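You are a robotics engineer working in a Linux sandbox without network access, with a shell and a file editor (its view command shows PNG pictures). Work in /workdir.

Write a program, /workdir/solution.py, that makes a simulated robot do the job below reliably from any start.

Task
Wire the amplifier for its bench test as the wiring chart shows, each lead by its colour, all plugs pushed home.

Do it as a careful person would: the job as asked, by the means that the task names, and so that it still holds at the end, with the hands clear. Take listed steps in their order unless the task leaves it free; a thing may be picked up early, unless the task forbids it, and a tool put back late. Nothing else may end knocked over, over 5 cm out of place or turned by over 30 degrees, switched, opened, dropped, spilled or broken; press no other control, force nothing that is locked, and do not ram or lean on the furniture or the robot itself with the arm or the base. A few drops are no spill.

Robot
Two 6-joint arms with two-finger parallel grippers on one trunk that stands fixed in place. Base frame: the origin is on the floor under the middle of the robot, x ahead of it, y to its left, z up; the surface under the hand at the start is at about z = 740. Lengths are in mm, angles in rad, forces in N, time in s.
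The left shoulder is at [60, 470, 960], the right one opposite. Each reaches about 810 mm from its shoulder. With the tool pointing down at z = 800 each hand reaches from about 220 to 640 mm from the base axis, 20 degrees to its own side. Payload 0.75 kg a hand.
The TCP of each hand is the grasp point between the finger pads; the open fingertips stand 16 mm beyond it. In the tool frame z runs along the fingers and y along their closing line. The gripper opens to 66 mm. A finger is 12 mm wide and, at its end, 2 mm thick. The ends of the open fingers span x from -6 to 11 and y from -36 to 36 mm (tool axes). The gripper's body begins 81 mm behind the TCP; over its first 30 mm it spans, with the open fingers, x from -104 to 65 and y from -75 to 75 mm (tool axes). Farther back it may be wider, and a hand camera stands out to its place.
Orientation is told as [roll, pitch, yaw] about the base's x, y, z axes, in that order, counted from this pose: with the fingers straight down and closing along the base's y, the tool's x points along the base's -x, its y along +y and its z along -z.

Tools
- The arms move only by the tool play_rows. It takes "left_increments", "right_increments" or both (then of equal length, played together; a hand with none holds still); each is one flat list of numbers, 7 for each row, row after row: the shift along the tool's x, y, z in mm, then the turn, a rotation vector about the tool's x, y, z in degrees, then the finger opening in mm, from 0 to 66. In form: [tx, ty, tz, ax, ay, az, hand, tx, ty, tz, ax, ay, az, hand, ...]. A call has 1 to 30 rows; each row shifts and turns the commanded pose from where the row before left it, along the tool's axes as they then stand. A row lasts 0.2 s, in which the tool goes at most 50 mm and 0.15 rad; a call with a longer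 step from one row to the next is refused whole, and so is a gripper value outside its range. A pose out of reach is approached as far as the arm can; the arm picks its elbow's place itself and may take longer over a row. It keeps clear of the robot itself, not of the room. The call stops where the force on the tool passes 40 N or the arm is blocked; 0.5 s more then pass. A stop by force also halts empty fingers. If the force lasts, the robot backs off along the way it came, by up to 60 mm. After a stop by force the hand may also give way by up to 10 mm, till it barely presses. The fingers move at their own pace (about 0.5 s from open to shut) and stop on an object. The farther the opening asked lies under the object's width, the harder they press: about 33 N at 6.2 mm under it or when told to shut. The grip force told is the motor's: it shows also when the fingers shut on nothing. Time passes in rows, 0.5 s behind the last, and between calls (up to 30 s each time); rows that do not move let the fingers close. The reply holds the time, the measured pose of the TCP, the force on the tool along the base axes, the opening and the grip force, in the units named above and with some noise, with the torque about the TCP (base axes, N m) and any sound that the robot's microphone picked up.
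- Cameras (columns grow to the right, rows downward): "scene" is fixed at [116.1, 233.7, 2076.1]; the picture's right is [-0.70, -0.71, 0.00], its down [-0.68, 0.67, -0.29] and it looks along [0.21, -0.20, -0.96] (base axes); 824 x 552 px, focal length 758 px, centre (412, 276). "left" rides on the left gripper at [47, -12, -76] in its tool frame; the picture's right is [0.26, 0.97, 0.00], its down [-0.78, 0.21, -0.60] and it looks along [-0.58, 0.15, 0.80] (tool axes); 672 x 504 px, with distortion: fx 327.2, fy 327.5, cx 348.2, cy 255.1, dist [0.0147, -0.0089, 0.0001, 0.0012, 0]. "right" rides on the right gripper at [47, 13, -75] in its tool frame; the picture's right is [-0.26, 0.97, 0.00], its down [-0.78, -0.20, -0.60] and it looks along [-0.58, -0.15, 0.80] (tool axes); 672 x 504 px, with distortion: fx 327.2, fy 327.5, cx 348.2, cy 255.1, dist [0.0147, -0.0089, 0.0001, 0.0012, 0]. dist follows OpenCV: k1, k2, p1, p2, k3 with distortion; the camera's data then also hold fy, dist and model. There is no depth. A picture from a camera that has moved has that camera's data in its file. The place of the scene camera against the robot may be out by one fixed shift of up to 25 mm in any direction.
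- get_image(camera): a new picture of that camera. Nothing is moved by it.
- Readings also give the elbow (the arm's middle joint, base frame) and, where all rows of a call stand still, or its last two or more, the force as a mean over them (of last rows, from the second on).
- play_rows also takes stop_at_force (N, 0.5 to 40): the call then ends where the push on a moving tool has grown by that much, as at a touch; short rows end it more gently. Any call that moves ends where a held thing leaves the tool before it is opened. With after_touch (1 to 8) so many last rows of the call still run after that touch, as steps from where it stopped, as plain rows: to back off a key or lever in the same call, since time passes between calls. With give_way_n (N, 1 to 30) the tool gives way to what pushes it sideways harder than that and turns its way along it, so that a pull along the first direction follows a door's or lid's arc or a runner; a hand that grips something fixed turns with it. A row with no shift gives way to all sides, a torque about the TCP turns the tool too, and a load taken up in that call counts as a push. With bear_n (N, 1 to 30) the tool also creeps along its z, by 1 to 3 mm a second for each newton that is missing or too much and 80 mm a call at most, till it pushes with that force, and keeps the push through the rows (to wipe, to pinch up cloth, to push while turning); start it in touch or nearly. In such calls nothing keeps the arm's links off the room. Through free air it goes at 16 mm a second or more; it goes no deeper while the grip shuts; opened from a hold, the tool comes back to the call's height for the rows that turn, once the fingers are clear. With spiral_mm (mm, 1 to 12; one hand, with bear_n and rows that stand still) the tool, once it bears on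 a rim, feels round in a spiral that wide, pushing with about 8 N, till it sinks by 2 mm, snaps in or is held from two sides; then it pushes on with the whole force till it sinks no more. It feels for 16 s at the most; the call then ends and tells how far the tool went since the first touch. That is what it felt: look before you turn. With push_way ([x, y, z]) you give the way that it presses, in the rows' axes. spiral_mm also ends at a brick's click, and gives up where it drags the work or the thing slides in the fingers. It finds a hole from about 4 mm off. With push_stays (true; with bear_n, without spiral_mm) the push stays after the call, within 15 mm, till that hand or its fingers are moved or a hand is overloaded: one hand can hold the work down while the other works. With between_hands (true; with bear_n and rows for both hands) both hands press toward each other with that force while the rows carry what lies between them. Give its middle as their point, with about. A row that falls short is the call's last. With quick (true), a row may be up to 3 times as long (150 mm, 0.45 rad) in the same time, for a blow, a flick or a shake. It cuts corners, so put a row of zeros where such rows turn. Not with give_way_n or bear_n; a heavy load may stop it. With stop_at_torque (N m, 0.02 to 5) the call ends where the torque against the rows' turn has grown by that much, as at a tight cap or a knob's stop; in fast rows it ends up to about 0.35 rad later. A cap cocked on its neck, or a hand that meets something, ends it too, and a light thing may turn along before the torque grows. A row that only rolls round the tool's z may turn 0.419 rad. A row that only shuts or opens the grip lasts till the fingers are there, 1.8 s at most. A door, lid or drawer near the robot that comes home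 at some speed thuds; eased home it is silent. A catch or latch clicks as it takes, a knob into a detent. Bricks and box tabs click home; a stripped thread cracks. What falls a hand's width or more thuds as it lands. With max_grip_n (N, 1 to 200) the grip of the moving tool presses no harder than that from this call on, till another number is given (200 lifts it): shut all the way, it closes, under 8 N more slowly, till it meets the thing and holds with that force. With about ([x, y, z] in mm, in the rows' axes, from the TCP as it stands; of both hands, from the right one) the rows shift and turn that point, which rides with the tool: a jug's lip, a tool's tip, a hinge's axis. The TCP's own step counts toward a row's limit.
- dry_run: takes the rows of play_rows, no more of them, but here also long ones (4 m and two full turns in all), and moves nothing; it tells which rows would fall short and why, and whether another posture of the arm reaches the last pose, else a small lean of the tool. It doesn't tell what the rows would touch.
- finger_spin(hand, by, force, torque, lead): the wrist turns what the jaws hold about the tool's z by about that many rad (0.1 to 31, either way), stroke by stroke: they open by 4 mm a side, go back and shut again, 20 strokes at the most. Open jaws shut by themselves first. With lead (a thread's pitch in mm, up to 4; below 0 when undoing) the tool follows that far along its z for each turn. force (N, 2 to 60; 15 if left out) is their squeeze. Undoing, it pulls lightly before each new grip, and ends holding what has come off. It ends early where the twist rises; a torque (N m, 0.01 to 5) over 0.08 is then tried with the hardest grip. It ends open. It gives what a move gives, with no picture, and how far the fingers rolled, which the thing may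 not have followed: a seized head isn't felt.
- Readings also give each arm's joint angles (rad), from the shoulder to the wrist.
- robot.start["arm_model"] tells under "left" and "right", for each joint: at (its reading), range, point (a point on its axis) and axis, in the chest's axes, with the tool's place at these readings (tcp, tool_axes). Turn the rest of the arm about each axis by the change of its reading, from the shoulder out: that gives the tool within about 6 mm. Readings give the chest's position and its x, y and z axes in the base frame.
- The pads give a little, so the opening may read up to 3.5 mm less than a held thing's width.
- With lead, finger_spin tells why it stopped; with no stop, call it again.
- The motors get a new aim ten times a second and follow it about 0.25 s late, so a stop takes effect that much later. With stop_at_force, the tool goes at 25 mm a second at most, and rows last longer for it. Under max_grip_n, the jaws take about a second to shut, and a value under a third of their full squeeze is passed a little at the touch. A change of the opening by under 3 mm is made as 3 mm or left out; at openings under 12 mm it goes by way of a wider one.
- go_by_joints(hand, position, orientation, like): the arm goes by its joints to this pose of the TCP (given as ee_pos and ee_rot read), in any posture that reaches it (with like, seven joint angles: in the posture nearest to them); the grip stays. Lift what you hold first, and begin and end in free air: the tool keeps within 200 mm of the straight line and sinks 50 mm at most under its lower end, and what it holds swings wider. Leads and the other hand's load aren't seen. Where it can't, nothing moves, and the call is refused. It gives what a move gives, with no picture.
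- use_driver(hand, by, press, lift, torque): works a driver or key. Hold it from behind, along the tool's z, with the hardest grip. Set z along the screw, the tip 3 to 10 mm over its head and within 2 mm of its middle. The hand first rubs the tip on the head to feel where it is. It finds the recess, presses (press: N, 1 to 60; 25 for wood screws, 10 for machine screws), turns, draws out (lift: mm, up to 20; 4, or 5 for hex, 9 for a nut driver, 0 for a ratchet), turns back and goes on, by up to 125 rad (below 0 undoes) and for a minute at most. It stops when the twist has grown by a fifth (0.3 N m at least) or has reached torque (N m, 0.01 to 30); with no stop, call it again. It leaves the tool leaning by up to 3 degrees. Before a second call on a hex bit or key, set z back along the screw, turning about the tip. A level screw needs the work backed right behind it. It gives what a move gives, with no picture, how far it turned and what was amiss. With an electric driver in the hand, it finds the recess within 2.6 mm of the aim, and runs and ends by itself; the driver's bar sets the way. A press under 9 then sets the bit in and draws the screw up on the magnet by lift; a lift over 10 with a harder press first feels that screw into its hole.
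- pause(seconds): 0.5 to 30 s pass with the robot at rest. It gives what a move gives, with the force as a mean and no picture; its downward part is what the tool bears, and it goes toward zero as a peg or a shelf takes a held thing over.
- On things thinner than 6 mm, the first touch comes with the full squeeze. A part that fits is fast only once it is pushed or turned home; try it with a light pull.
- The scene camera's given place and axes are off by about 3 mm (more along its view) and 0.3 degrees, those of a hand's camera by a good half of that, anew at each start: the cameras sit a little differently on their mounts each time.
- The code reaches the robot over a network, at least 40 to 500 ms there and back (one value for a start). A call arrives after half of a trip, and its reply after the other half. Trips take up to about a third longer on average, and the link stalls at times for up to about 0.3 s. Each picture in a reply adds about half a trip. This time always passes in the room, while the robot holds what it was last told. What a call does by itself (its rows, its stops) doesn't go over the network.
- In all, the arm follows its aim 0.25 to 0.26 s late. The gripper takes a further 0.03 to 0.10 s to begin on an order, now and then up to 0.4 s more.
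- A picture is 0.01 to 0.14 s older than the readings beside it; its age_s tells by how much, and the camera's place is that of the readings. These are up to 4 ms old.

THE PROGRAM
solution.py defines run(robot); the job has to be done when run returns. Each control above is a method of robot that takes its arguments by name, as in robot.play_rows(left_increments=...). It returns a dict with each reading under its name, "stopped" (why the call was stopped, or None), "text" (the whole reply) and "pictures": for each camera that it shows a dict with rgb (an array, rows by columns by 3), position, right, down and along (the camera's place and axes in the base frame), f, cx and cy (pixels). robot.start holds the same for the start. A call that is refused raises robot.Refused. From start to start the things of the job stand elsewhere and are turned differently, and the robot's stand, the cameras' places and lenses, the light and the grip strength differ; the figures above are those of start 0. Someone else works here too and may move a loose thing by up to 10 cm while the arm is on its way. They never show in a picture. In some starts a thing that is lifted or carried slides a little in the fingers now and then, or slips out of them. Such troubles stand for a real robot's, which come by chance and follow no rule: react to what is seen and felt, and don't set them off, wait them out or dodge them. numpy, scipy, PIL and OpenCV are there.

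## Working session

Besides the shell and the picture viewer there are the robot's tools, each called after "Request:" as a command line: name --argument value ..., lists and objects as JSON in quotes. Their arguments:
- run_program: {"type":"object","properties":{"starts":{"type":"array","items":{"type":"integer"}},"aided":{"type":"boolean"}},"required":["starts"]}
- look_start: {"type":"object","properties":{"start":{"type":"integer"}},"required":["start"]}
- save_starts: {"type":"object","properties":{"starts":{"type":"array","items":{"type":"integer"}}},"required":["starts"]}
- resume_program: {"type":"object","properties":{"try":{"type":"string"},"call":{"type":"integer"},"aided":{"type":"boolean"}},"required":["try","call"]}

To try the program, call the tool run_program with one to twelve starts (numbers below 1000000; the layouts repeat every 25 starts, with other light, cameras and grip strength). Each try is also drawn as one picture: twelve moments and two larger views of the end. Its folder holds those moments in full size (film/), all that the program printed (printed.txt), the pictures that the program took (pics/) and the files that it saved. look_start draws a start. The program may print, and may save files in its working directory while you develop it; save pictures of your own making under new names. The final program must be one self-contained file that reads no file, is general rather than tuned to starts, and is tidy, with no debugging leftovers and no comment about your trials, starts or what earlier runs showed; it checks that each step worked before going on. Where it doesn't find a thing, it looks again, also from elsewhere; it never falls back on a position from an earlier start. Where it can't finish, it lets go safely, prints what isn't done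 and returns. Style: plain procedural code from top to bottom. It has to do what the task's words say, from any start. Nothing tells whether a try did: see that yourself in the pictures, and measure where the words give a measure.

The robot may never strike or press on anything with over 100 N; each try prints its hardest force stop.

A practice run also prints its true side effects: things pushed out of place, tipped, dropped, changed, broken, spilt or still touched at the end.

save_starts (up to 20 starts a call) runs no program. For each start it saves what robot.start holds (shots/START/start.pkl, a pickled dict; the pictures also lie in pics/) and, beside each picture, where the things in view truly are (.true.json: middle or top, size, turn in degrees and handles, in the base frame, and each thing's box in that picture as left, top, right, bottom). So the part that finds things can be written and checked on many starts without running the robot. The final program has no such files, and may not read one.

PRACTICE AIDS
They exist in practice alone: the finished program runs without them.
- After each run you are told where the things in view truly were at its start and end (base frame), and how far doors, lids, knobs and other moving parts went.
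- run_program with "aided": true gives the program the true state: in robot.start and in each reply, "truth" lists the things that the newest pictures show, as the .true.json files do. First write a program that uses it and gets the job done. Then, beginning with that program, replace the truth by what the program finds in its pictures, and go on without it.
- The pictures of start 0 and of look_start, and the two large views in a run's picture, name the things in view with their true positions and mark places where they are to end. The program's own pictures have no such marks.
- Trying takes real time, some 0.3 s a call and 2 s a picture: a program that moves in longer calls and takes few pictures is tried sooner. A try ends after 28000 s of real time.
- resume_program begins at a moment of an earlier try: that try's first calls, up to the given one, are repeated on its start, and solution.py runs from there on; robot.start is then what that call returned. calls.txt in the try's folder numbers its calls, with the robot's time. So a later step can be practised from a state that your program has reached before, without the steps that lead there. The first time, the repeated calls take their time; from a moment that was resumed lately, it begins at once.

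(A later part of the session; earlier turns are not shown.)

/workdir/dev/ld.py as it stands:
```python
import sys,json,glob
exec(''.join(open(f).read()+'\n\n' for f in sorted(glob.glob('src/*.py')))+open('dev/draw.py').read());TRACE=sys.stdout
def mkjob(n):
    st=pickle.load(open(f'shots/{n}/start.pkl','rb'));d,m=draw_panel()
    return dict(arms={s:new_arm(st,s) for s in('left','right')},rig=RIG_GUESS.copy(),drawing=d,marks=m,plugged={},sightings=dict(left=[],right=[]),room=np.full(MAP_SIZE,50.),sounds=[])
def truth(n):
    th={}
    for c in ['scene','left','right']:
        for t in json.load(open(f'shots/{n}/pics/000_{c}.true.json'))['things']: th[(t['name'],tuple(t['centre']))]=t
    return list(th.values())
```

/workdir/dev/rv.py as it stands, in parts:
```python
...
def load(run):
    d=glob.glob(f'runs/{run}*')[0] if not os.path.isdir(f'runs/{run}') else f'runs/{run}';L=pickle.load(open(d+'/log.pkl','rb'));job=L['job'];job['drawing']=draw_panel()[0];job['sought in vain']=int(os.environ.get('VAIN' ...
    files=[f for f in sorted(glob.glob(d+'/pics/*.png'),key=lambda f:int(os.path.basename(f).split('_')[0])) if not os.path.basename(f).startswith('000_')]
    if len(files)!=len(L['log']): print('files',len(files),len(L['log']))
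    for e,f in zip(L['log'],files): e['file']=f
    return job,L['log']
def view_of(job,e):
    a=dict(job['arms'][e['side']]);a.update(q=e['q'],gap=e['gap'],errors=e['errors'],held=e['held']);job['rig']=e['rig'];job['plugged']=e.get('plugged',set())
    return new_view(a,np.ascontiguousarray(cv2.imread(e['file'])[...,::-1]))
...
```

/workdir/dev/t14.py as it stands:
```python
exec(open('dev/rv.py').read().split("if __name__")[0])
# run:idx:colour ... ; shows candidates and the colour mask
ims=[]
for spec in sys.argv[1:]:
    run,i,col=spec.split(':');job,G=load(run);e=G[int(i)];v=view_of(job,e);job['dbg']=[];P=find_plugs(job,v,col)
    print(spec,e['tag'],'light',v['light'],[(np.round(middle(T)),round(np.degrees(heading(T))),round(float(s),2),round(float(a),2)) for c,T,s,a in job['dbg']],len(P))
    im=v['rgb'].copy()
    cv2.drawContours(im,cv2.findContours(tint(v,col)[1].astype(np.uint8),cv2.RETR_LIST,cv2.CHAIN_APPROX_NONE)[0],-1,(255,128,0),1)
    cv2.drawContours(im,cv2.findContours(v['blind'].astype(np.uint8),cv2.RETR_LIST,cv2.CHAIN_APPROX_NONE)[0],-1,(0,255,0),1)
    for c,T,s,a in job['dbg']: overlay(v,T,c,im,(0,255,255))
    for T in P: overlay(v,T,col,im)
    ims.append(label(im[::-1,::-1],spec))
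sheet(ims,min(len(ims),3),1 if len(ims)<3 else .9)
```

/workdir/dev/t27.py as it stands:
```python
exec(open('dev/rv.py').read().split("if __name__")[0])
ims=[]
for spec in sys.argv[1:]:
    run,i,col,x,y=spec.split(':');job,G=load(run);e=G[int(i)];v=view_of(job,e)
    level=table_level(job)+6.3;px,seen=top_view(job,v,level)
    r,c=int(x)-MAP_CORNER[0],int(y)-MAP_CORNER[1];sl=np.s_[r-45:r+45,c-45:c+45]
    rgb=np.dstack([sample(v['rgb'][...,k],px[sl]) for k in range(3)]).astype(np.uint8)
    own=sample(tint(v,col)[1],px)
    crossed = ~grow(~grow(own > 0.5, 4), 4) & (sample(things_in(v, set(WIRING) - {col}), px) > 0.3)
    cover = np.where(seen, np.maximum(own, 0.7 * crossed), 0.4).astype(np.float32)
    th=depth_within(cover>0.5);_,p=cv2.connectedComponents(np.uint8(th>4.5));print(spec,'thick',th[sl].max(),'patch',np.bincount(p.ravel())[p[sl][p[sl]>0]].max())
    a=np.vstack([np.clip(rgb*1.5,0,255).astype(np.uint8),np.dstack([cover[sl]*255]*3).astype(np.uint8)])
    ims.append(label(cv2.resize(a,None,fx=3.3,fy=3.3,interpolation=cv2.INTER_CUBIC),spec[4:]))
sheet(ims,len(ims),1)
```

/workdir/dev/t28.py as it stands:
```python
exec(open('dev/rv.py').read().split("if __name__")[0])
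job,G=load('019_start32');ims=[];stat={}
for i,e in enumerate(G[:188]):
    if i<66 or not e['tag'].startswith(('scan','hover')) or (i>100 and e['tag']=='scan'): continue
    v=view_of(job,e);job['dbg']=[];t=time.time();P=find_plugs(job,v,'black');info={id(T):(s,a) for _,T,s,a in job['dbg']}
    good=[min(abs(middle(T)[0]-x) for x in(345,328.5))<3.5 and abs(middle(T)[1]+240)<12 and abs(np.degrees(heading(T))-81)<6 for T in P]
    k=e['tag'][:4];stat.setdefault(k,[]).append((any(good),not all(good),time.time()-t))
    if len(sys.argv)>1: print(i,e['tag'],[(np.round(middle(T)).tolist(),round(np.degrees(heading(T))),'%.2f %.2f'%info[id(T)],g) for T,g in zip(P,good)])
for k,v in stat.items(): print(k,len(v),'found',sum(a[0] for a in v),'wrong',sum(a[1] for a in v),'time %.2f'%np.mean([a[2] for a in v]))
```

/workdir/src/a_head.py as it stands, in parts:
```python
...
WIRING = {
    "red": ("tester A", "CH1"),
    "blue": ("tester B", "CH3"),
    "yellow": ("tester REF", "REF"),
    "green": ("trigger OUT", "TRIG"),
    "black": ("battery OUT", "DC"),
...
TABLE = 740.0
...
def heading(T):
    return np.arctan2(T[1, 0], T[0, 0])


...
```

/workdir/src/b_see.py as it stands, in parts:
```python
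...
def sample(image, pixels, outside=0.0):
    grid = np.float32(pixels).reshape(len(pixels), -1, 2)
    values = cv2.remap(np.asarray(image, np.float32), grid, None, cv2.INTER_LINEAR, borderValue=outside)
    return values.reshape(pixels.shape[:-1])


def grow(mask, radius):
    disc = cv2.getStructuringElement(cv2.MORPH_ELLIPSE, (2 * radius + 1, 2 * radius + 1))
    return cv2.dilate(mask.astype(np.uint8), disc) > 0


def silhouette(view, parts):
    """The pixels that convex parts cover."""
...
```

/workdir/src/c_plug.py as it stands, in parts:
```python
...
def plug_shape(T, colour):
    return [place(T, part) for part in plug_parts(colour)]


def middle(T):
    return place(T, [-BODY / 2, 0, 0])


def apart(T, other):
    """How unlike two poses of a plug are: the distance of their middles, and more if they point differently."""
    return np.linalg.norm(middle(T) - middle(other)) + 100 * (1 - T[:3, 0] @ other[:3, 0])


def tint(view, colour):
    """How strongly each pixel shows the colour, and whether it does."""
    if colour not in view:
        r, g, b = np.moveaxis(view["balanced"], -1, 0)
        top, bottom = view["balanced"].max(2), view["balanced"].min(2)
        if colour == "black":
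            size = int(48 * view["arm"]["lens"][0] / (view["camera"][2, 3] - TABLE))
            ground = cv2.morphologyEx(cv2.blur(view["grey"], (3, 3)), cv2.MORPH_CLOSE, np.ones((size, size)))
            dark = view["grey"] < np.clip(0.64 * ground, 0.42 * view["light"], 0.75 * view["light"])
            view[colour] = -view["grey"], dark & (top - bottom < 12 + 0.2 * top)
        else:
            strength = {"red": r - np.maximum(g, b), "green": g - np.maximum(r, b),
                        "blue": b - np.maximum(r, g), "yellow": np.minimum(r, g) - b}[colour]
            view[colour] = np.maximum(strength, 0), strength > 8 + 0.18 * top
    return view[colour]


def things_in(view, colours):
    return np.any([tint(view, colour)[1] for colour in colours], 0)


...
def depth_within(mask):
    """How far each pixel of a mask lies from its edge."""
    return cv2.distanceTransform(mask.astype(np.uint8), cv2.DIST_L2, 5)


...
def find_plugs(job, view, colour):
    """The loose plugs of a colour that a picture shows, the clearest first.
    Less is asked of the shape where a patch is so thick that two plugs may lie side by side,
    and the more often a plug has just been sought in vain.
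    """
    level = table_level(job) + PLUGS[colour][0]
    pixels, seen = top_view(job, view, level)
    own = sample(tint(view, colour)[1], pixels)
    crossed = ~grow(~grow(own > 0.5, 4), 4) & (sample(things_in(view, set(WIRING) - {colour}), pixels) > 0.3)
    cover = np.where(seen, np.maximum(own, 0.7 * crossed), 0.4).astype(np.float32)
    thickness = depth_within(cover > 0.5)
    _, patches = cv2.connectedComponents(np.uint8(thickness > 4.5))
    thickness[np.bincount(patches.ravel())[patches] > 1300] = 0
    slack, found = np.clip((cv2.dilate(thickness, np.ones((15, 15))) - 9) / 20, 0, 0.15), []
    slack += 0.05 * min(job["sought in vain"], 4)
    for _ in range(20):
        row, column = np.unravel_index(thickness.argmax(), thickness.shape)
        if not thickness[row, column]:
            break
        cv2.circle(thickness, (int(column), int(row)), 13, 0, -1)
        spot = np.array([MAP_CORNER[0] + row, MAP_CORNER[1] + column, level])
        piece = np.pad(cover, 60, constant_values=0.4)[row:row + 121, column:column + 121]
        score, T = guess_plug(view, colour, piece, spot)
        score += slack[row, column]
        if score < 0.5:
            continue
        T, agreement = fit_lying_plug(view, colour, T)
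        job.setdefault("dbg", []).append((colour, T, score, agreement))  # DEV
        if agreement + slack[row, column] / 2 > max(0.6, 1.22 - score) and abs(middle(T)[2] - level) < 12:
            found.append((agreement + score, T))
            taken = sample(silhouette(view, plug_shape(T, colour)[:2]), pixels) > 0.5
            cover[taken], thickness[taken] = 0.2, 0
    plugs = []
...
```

View /workdir/v/a.png

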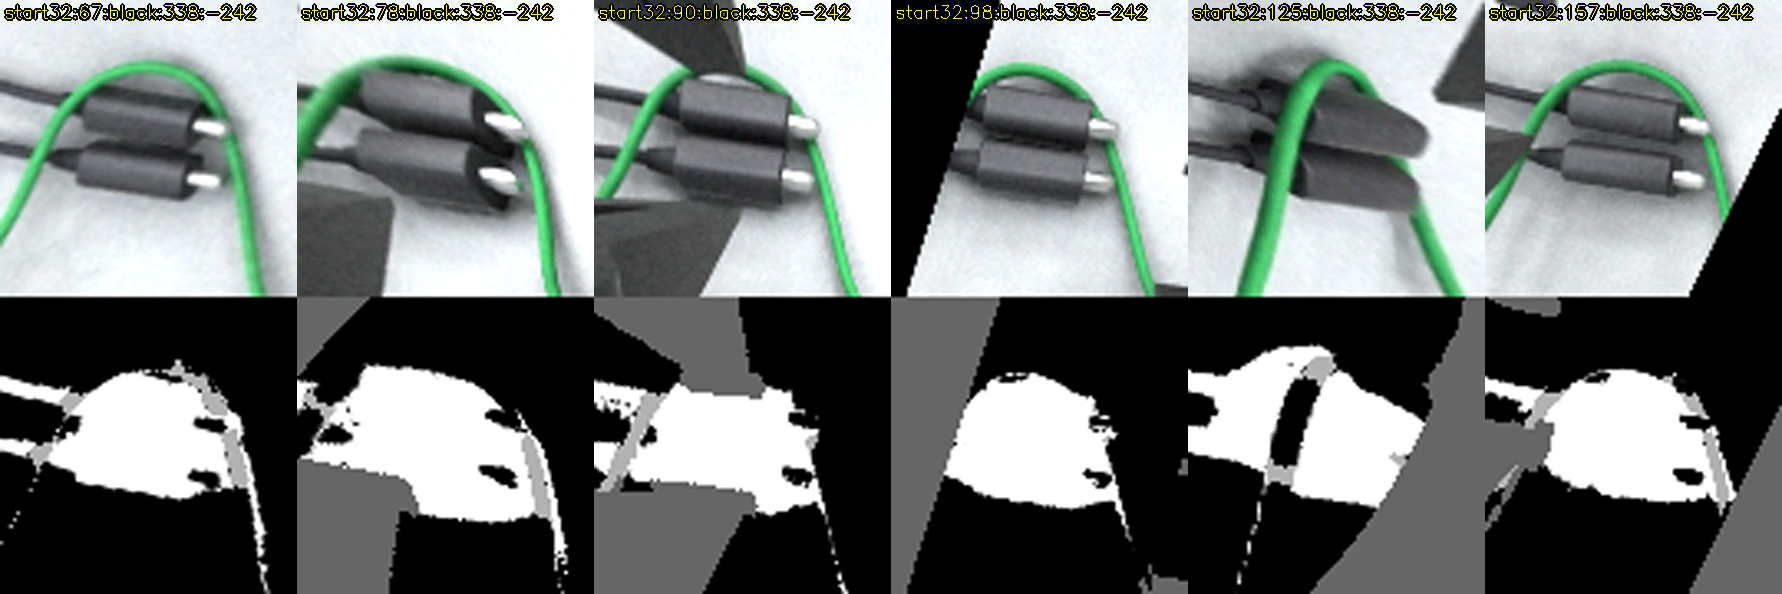

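```bash
cd /workdir && cat > dev/t29.py <<'EOF'
exec(open('dev/rv.py').read().split("if __name__")[0])
R=[]
for d in sorted(glob.glob('runs/01[459]*')):
    run=os.path.basename(d);job,G=load(run);r=[]
    for i,e in enumerate(G[:110]):
        P=[T for c,T in e.get('fits',[]) if c=='black'] if e['tag']=='scan' else [e['fit'][1]] if e['tag'] in('hover black','near black') and 'fit' in e else []
        if not P: continue
        v=view_of(job,e);size=int(48*v['arm']['lens'][0]/(v['camera'][2,3]-TABLE))
        ground=cv2.morphologyEx(cv2.blur(v['grey'],(3,3)),cv2.MORPH_CLOSE,np.ones((size,size)))
        for T in P:
            m=~grow(~silhouette(v,plug_shape(T,'black')[:1]),1)&~v['blind']&~things_in(v,set(WIRING)-{'black'})
            if m.sum()<30: continue
            ratio=v['grey'][m]/ground[m];r.append((np.percentile(ratio,50),np.percentile(ratio,85),np.percentile(v['grey'][m]/v['light'],85),np.median(ground[m])/v['light']))
            R.append((*r[-1],run,i,e['tag']))
    r=np.array(r);print(run,len(r),'median ratio %.2f max %.2f  p85: %.2f max %.2f  vs light max %.2f ground min %.2f'%(np.median(r[:,0]),r[:,0].max(),np.median(r[:,1]),r[:,1].max(),r[:,2].max(),r[:,3].min()))
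a=np.array([r[:2] for r in R]);print(np.percentile(a,[50,90,97,99],axis=0).T*100)
for r in sorted(R,key=lambda r:-r[1])[:15]: print(np.round(r[:4],2)*100,r[4:])
EOF
python3 dev/t29.py
```

```text
014_start10 11 median ratio 0.34 max 0.41  p85: 0.42 max 0.53  vs light max 0.47 ground min 0.78
014_start11 13 median ratio 0.37 max 0.39  p85: 0.47 max 0.49  vs light max 0.46 ground min 0.78
014_start13 12 median ratio 0.36 max 0.40  p85: 0.49 max 0.56  vs light max 0.60 ground min 0.79
014_start14 10 median ratio 0.39 max 0.40  p85: 0.49 max 0.51  vs light max 0.47 ground min 0.80
014_start15 10 median ratio 0.35 max 0.41  p85: 0.40 max 0.56  vs light max 0.56 ground min 0.87
014_start16 13 median ratio 0.37 max 0.42  p85: 0.46 max 0.57  vs light max 0.51 ground min 0.76
014_start4 20 median ratio 0.32 max 0.38  p85: 0.43 max 0.53  vs light max 0.49 ground min 0.79
014_start5 13 median ratio 0.34 max 0.36  p85: 0.49 max 0.51  vs light max 0.51 ground min 0.83
014_start6 18 median ratio 0.36 max 0.42  p85: 0.46 max 0.54  vs light max 0.49 ground min 0.84
014_start7 10 median ratio 0.37 max 0.40  p85: 0.48 max 0.63  vs light max 0.65 ground min 0.74
014_start8 10 median ratio 0.38 max 0.40  p85: 0.47 max 0.52  vs light max 0.50 ground min 0.79
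014_start9 13 median ratio 0.37 max 0.41  p85: 0.46 max 0.59  vs light max 0.54 ground min 0.77
015_start15 11 median ratio 0.36 max 0.40  p85: 0.43 max 0.55  vs light max 0.54 ground min 0.92
015_start17 21 median ratio 0.35 max 0.39  p85: 0.46 max 0.53  vs light max 0.52 ground min 0.81
015_start18 13 median ratio 0.37 max 0.40  p85: 0.48 max 0.53  vs light max 0.48 ground min 0.86
015_start19 12 median ratio 0.35 max 0.39  p85: 0.47 max 0.52  vs light max 0.49 ground min 0.85
015_start21 15 median ratio 0.35 max 0.37  p85: 0.48 max 0.65  vs light max 0.65 ground min 0.84
015_start22 13 median ratio 0.37 max 0.40  p85: 0.50 max 0.52  vs light max 0.50 ground min 0.89
015_start23 9 median ratio 0.35 max 0.36  p85: 0.47 max 0.50  vs light max 0.48 ground min 0.74
015_start24 13 median ratio 0.37 max 0.44  p85: 0.50 max 0.62  vs light max 0.59 ground min 0.72
015_start25 14 median ratio 0.36 max 0.41  p85: 0.48 max 0.55  vs light max 0.50 ground min 0.81
015_start26 13 median ratio 0.36 max 0.39  p85: 0.46 max 0.52  vs light max 0.49 ground min 0.86
015_start27 16 median ratio 0.37 max 0.46  p85: 0.45 max 0.68  vs light max 0.49 ground min 0.22
015_start33 11 median ratio 0.37 max 0.42  p85: 0.46 max 0.55  vs light max 0.51 ground min 0.84
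019_start28 11 median ratio 0.33 max 0.38  p85: 0.45 max 0.50  vs light max 0.48 ground min 0.72
019_start29 12 median ratio 0.37 max 0.39  p85: 0.49 max 0.55  vs light max 0.51 ground min 0.76
019_start30 17 median ratio 0.35 max 0.39  p85: 0.45 max 0.51  vs light max 0.49 ground min 0.81
019_start31 23 median ratio 0.36 max 0.42  p85: 0.45 max 0.55  vs light max 0.50 ground min 0.80
019_start32 19 median ratio 0.38 max 0.41  p85: 0.49 max 0.68  vs light max 0.68 ground min 0.90
019_start34 14 median ratio 0.36 max 0.39  p85: 0.47 max 0.53  vs light max 0.50 ground min 0.79
019_start35 13 median ratio 0.34 max 0.40  p85: 0.43 max 0.50  vs light max 0.45 ground min 0.82
019_start36 12 median ratio 0.34 max 0.36  p85: 0.47 max 0.49  vs light max 0.51 ground min 0.81
019_start37 17 median ratio 0.34 max 0.38  p85: 0.46 max 0.53  vs light max 0.49 ground min 0.69
019_start38 12 median ratio 0.36 max 0.39  p85: 0.46 max 0.52  vs light max 0.46 ground min 0.77
019_start47 13 median ratio 0.34 max 0.38  p85: 0.47 max 0.52  vs light max 0.50 ground min 0.81
019_start48 12 median ratio 0.38 max 0.44  p85: 0.47 max 0.57  vs light max 0.49 ground min 0.79
[[35.5 39.2 40.6 42. ]
 [46.2 52.2 55.2 61.3]]
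[39. 68. 68. 91.] ('019_start32', 15, 'scan')
[46. 68. 16. 22.] ('015_start27', 66, 'scan')
[35. 65. 65. 99.] ('015_start21', 14, 'scan')
[38. 63. 65. 97.] ('014_start7', 14, 'scan')
[38. 62. 59. 93.] ('015_start24', 12, 'scan')
[ 41.  61.  63. 101.] ('019_start32', 97, 'scan')
[41. 59. 54. 90.] ('014_start9', 12, 'scan')
[44. 57. 46. 81.] ('019_start48', 14, 'scan')
[39. 57. 43. 76.] ('014_start16', 65, 'near black')
[ 40.  56.  60. 106.] ('014_start13', 17, 'scan')
[ 39.  56.  59. 100.] ('019_start32', 89, 'scan')
[ 39.  56.  58. 100.] ('019_start32', 72, 'scan')
[ 38.  56.  57. 102.] ('014_start13', 14, 'scan')
[ 39.  56.  57. 100.] ('019_start32', 68, 'scan')
[ 40.  56.  56. 100.] ('014_start15', 15, 'scan')
```

```bash
cd /workdir && for th in 0.60 0.56 0.52; do sed -i "s/np.clip(0\.[0-9]* \* ground/np.clip($th * ground/" src/c_plug.py; echo th $th; python3 dev/t28.py & VAIN=2 python3 dev/t28.py | sed 's/^/   vain2 /'; wait; done
```

```text
th 0.60
scan 26 found 18 wrong 1 time 0.62
hove 33 found 18 wrong 2 time 0.90
   vain2 scan 26 found 23 wrong 4 time 0.63
   vain2 hove 33 found 20 wrong 7 time 1.03
th 0.56
scan 26 found 8 wrong 1 time 0.39
hove 33 found 15 wrong 2 time 0.71
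   vain2 scan 26 found 9 wrong 2 time 0.43
   vain2 hove 33 found 17 wrong 5 time 0.77
th 0.52
scan 26 found 6 wrong 0 time 0.36
hove 33 found 12 wrong 1 time 0.72
   vain2 scan 26 found 8 wrong 2 time 0.40
   vain2 hove 33 found 15 wrong 3 time 0.90
```

```bash
cd /workdir && sed -i "s/np.clip(0\.[0-9]* \* ground/np.clip(0.64 * ground/" src/c_plug.py && (python3 dev/t18.py black 014 015 > v/reg_a.txt & python3 dev/t18.py black 019_start2 019_start30 019_start31 019_start34 019_start35 019_start36 019_start37 019_start38 019_start4 > v/reg_b.txt; wait); cat v/reg_a.txt v/reg_b.txt
```

```text
014_start10 14 scan black LOST [ 375.4 -221.3  747.2]
014_start10 14 scan black NEW [ 374.9 -219.2  747.2] 0.80 1.00
014_start11 28 hover black black NEW [ 401.7 -112.   747. ] 0.80 0.99
014_start11 28 hover black black NEW [ 439.5 -107.2  746.4] 0.59 0.99
014_start16 13 scan black NEW [ 354.7 -283.5  746.5] 0.64 0.82
014_start4 58 hover black black NEW [ 369.7 -323.4  745.9] 0.69 1.00
014_start4 58 hover black black NEW [ 334.2 -309.4  745.8] 0.74 0.67
014_start5 13 scan black NEW [ 408.2 -306.   746.6] 0.78 1.00
014_start5 13 scan black NEW [ 370.3 -308.   746.9] 0.74 1.00
014_start5 22 hover black black NEW [ 371.7 -311.   747.5] 0.87 1.00
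014_start6 68 scan black LOST [ 346.8 -335.1  746.9]
014_start6 69 hover black black NEW [ 344.2 -335.3  745.8] 0.57 0.70
014_start6 70 hover black black NEW [ 344.1 -335.   745.4] 0.57 0.72
014_start6 77 scan black LOST [ 333.2 -350.9  744. ]
014_start6 77 scan black NEW [ 331.9 -349.8  746.5] 0.62 1.00
014_start6 78 hover black black NEW [ 331.7 -352.4  744.6] 0.60 0.94
014_start9 13 scan black NEW [ 347.8 -287.9  747.9] 0.58 0.77
014_start9 37 hover black black NEW [ 317.7 -264.8  746.3] 0.69 0.73
015_start17 13 scan black LOST [ 358.4 -329.4  744.7]
015_start17 75 hover black black LOST [ 386.5 -304.9  744.1]
015_start19 57 hover black black NEW [ 327.6 -301.   746.4] 0.73 0.71
015_start23 14 scan black NEW [ 330.5 -179.3  745.5] 0.72 1.00
015_start23 14 scan black NEW [ 293.5 -187.2  746.1] 0.64 0.95
015_start27 59 scan black NEW [ 260.  -153.8  745. ] 0.64 0.90
015_start27 60 scan black LOST [ 296.6 -146.6  745.4]
015_start27 60 scan black NEW [ 296.  -143.3  747.6] 0.68 0.90
015_start27 61 scan black LOST [ 172.6 -112.2  746.3]
015_start27 61 scan black LOST [ 173.6 -150.6  747.4]
015_start27 61 scan black NEW [ 172.8 -128.   746.6] 0.58 0.79
015_start27 61 scan black NEW [ 173.2 -174.6  747. ] 0.60 0.67
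015_start27 67 hover black black NEW [ 175.2 -163.6  749.5] 0.66 0.73
259 251
019_start28 14 scan black NEW [ 344.  -159.6  744.5] 0.76 0.99
019_start28 14 scan black NEW [ 306.3 -155.4  744.1] 0.72 0.97
019_start30 65 hover black black NEW [ 370.8 -307.7  746.1] 0.63 0.61
019_start31 68 scan black LOST [ 343.8 -335.2  746.5]
019_start31 69 scan black LOST [ 375.8 -315.7  746.7]
019_start31 72 scan black LOST [ 344.1 -335.2  746.4]
019_start31 73 scan black LOST [ 375.6 -315.1  746.7]
019_start31 77 scan black LOST [ 372.  -288.8  745.9]
019_start34 53 hover black black LOST [ 440.  -366.8  749.1]
019_start36 16 scan black NEW [ 401.1 -112.1  747.7] 0.56 0.89
019_start37 13 scan black NEW [ 413.1 -234.6  745. ] 0.74 1.00
019_start37 15 scan black NEW [ 415.1 -234.4  745.5] 0.53 0.93
019_start48 15 scan black NEW [ 294.6 -189.2  746.1] 0.52 0.90
130 124
```

```bash
cd /workdir && python3 dev/t14.py 019_start31:68:black 019_start31:69:black 019_start31:77:black 014_start6:68:black 015_start17:13:black 019_start34:53:black | cut -c1-500;  python3 dev/t27.py 019_start31:68:black:355:-325 019_start31:69:black:355:-325 019_start31:77:black:372:-290 014_start6:68:black:347:-335 015_start17:13:black:358:-329 019_start34:53:black:440:-366
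```

```text
019_start31:68:black scan light 189.0 [] 0
019_start31:69:black scan light 193.0 [(array([ 343., -335.,  747.]), 123, 0.58, 1.0)] 1
019_start31:77:black scan light 171.0 [(array([ 380., -292.,  749.]), -85, 0.5, 0.36), (array([ 364., -242.,  746.]), 121, 0.84, 1.0)] 1
014_start6:68:black scan light 144.0 [(array([ 379., -315.,  747.]), 123, 0.54, 0.98), (array([ 352., -342.,  747.]), -73, 0.53, 0.42), (array([ 352., -342.,  747.]), -73, 0.51, 0.42)] 1
015_start17:13:black scan light 159.0 [(array([ 364., -335.,  746.]), -59, 0.54, 0.36), (array([ 389., -306.,  745.]), 128, 0.71, 1.0), (array([ 364., -335.,  746.]), -59, 0.53, 0.36)] 1
019_start34:53:black hover black light 153.0 [] 0
019_start31:68:black:355:-325 thick 8.5938 patch 216
019_start31:69:black:355:-325 thick 9.390699 patch 171
019_start31:77:black:372:-290 thick 10.187599 patch 266
014_start6:68:black:347:-335 thick 9.196899 patch 149
015_start17:13:black:358:-329 thick 8.4 patch 178
019_start34:53:black:440:-366 thick 9.196899 patch 301
```

View /workdir/v/a.png

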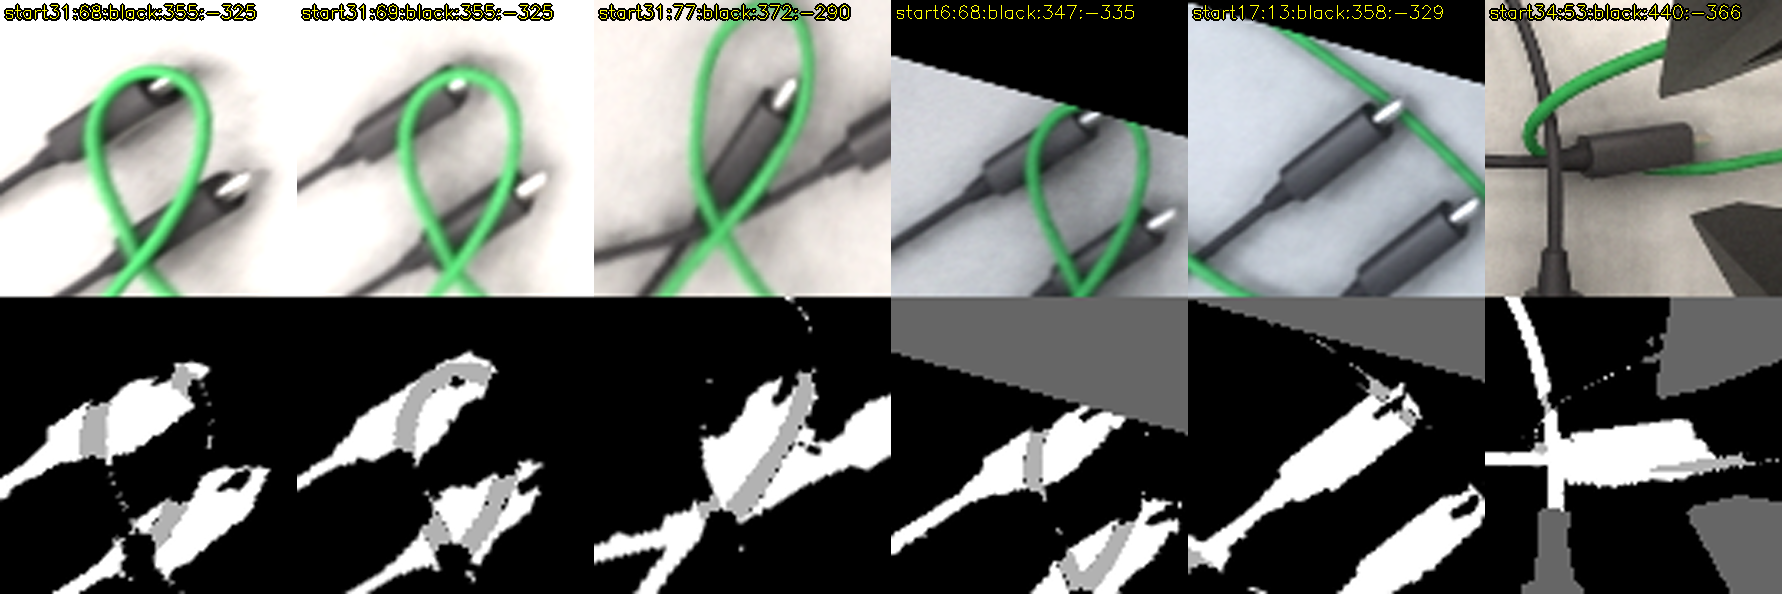

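```bash
cd /workdir && cat > dev/t30.py <<'EOF'
# benchmark for the detector: python3 dev/t30.py name colour  (variant through env) -> v/bench_name.pkl
exec(open('dev/rv.py').read().split("if __name__")[0])
from multiprocessing import Pool
cv2.setNumThreads(1)
def do(d):
    run=os.path.basename(d);job,G=load(run);cols={};out={}
    for l in open(d+'/trace.txt'):
        if l.startswith('   PIC'): cur=int(l.split()[1])
        if l.startswith('   found'): cols.setdefault(cur,[]).append(l.split()[1])
    for i,e in enumerate(G):
        t=e['tag'] or ''
        C=cols.get(i,[]) if t=='scan' else [t[6:]] if t.startswith('hover') else []
        C=[c for c in C if c in sys.argv[2].split(',')]
        if not C or (i>100 and not (run=='019_start32' and t!='scan' and i<188)): continue
        v=view_of(job,e)
        for c in C:
            job['dbg']=[];t0=time.time();P=find_plugs(job,v,c);info={id(T):(s,a) for _,T,s,a in job['dbg']}
            out[run,i,c,t[:4]]=[(T,*info[id(T)]) for T in P],time.time()-t0
    return out
if __name__=='__main__':
    runs=sorted(sum((glob.glob(f'runs/{p}*') for p in (sys.argv[3:] or ['014','015','019'])),[]))
    R={}
    with Pool(2) as p:
        for o in p.imap_unordered(do,runs): R.update(o)
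    pickle.dump(R,open(f'v/bench_{sys.argv[1]}.pkl','wb'))
EOF
cat > dev/t31.py <<'EOF'
# compare benches: truth = any variant's detection with agreement > 0.85, or the clump
exec(open('dev/rv.py').read().split("if __name__")[0])
B={n:pickle.load(open(f'v/bench_{n}.pkl','rb')) for n in sys.argv[1:] if n!='-v'}
keys=sorted(set.intersection(*[set(b) for b in B.values()]))
def clump(T): return min(abs(middle(T)[0]-x) for x in(345,328.5))<3.5 and abs(middle(T)[1]+240)<13 and abs(np.degrees(heading(T))-81)<6
for n,b in B.items():
    hit=tot=odd=ch=cw=cn=0;L=[]
    for k in keys:
        P=[p[0] for p in b[k][0]]
        if k[0]=='019_start32' and k[1]>=66 and k[2]=='black':
            cn+=1;ch+=any(map(clump,P));cw+=not all(map(clump,P));continue
        tr=[]
        for T,s,a in sorted((p for o in B.values() for p in o[k][0]),key=lambda p:-p[2]):
            if a>0.8 and middle(T)[0]>200 and all(np.linalg.norm(middle(T)-middle(U))>10 for U in tr): tr.append(T)
        for U in tr:
            tot+=1;ok=any(apart(T,U)<8 for T in P);hit+=ok
            if not ok: L.append(('miss',k,middle(U).round()))
        for T,s,a in b[k][0]:
            if not any(apart(T,U)<8 for U in tr): odd+=1;L.append(('odd',k,middle(T).round(),round(np.degrees(heading(T))),'%.2f %.2f'%(s,a)))
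    print(n,'recall',hit,'/',tot,'odd',odd,'| clump',ch,'/',cn,'wrong',cw,'time %.2f'%np.mean([b[k][1] for k in keys]))
if '-v' in sys.argv:
    for l in L: print(*l)
EOF
python3 - <<'EOF'
def sub(f,a,b,n=1):
    s=open(f).read(); assert s.count(a)==n,(f,a,s.count(a)); open(f,'w').write(s.replace(a,b))
import shutil; shutil.copy('src/c_plug.py','bak/c_plug_pre_exp.py')
C='src/c_plug.py'
sub(C,'size = int(48 * view','size = int(float(os.environ.get("K", 48)) * view')
sub(C,'''            view[colour] = -view["grey"], dark & (top - bottom < 12 + 0.2 * top)
''','''            view[colour] = -view["grey"], dark & (top - bottom < 12 + 0.2 * top)
            limit = np.clip(0.64 * ground, 0.42 * view["light"], 0.75 * view["light"])
            view["graded"] = view[colour][1] * np.clip(float(os.environ.get("G0", 1)) + (1 - view["grey"] / limit) * float(os.environ.get("G1", 0)), 0, 1)
''')
sub(C,'''    thickness = depth_within(cover > 0.5)
''','''    thickness = depth_within(cover > 0.5)
    if colour == "black":
        cover = np.where(seen, np.maximum(sample(view["graded"], pixels), 0.7 * crossed), 0.4).astype(np.float32)
''')
sub(C,'if score < 0.5:','if score < float(os.environ.get("GATE", 0.5)):')
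EOF
export OMP_NUM_THREADS=1; time K=30 python3 dev/t30.py k30 black; python3 dev/t30.py k48 black;  G0=0.2 G1=3.5 python3 dev/t30.py k48g black; python3 dev/t31.py k30 k48 k48g
```

```text
k30 recall 420 / 432 odd 25 | clump 22 / 59 wrong 3 time 0.39
k48 recall 420 / 432 odd 25 | clump 41 / 59 wrong 3 time 0.44
k48g recall 429 / 432 odd 26 | clump 37 / 59 wrong 10 time 0.43
real	1m38.036s
user	3m3.902s
sys	0m5.175s
```

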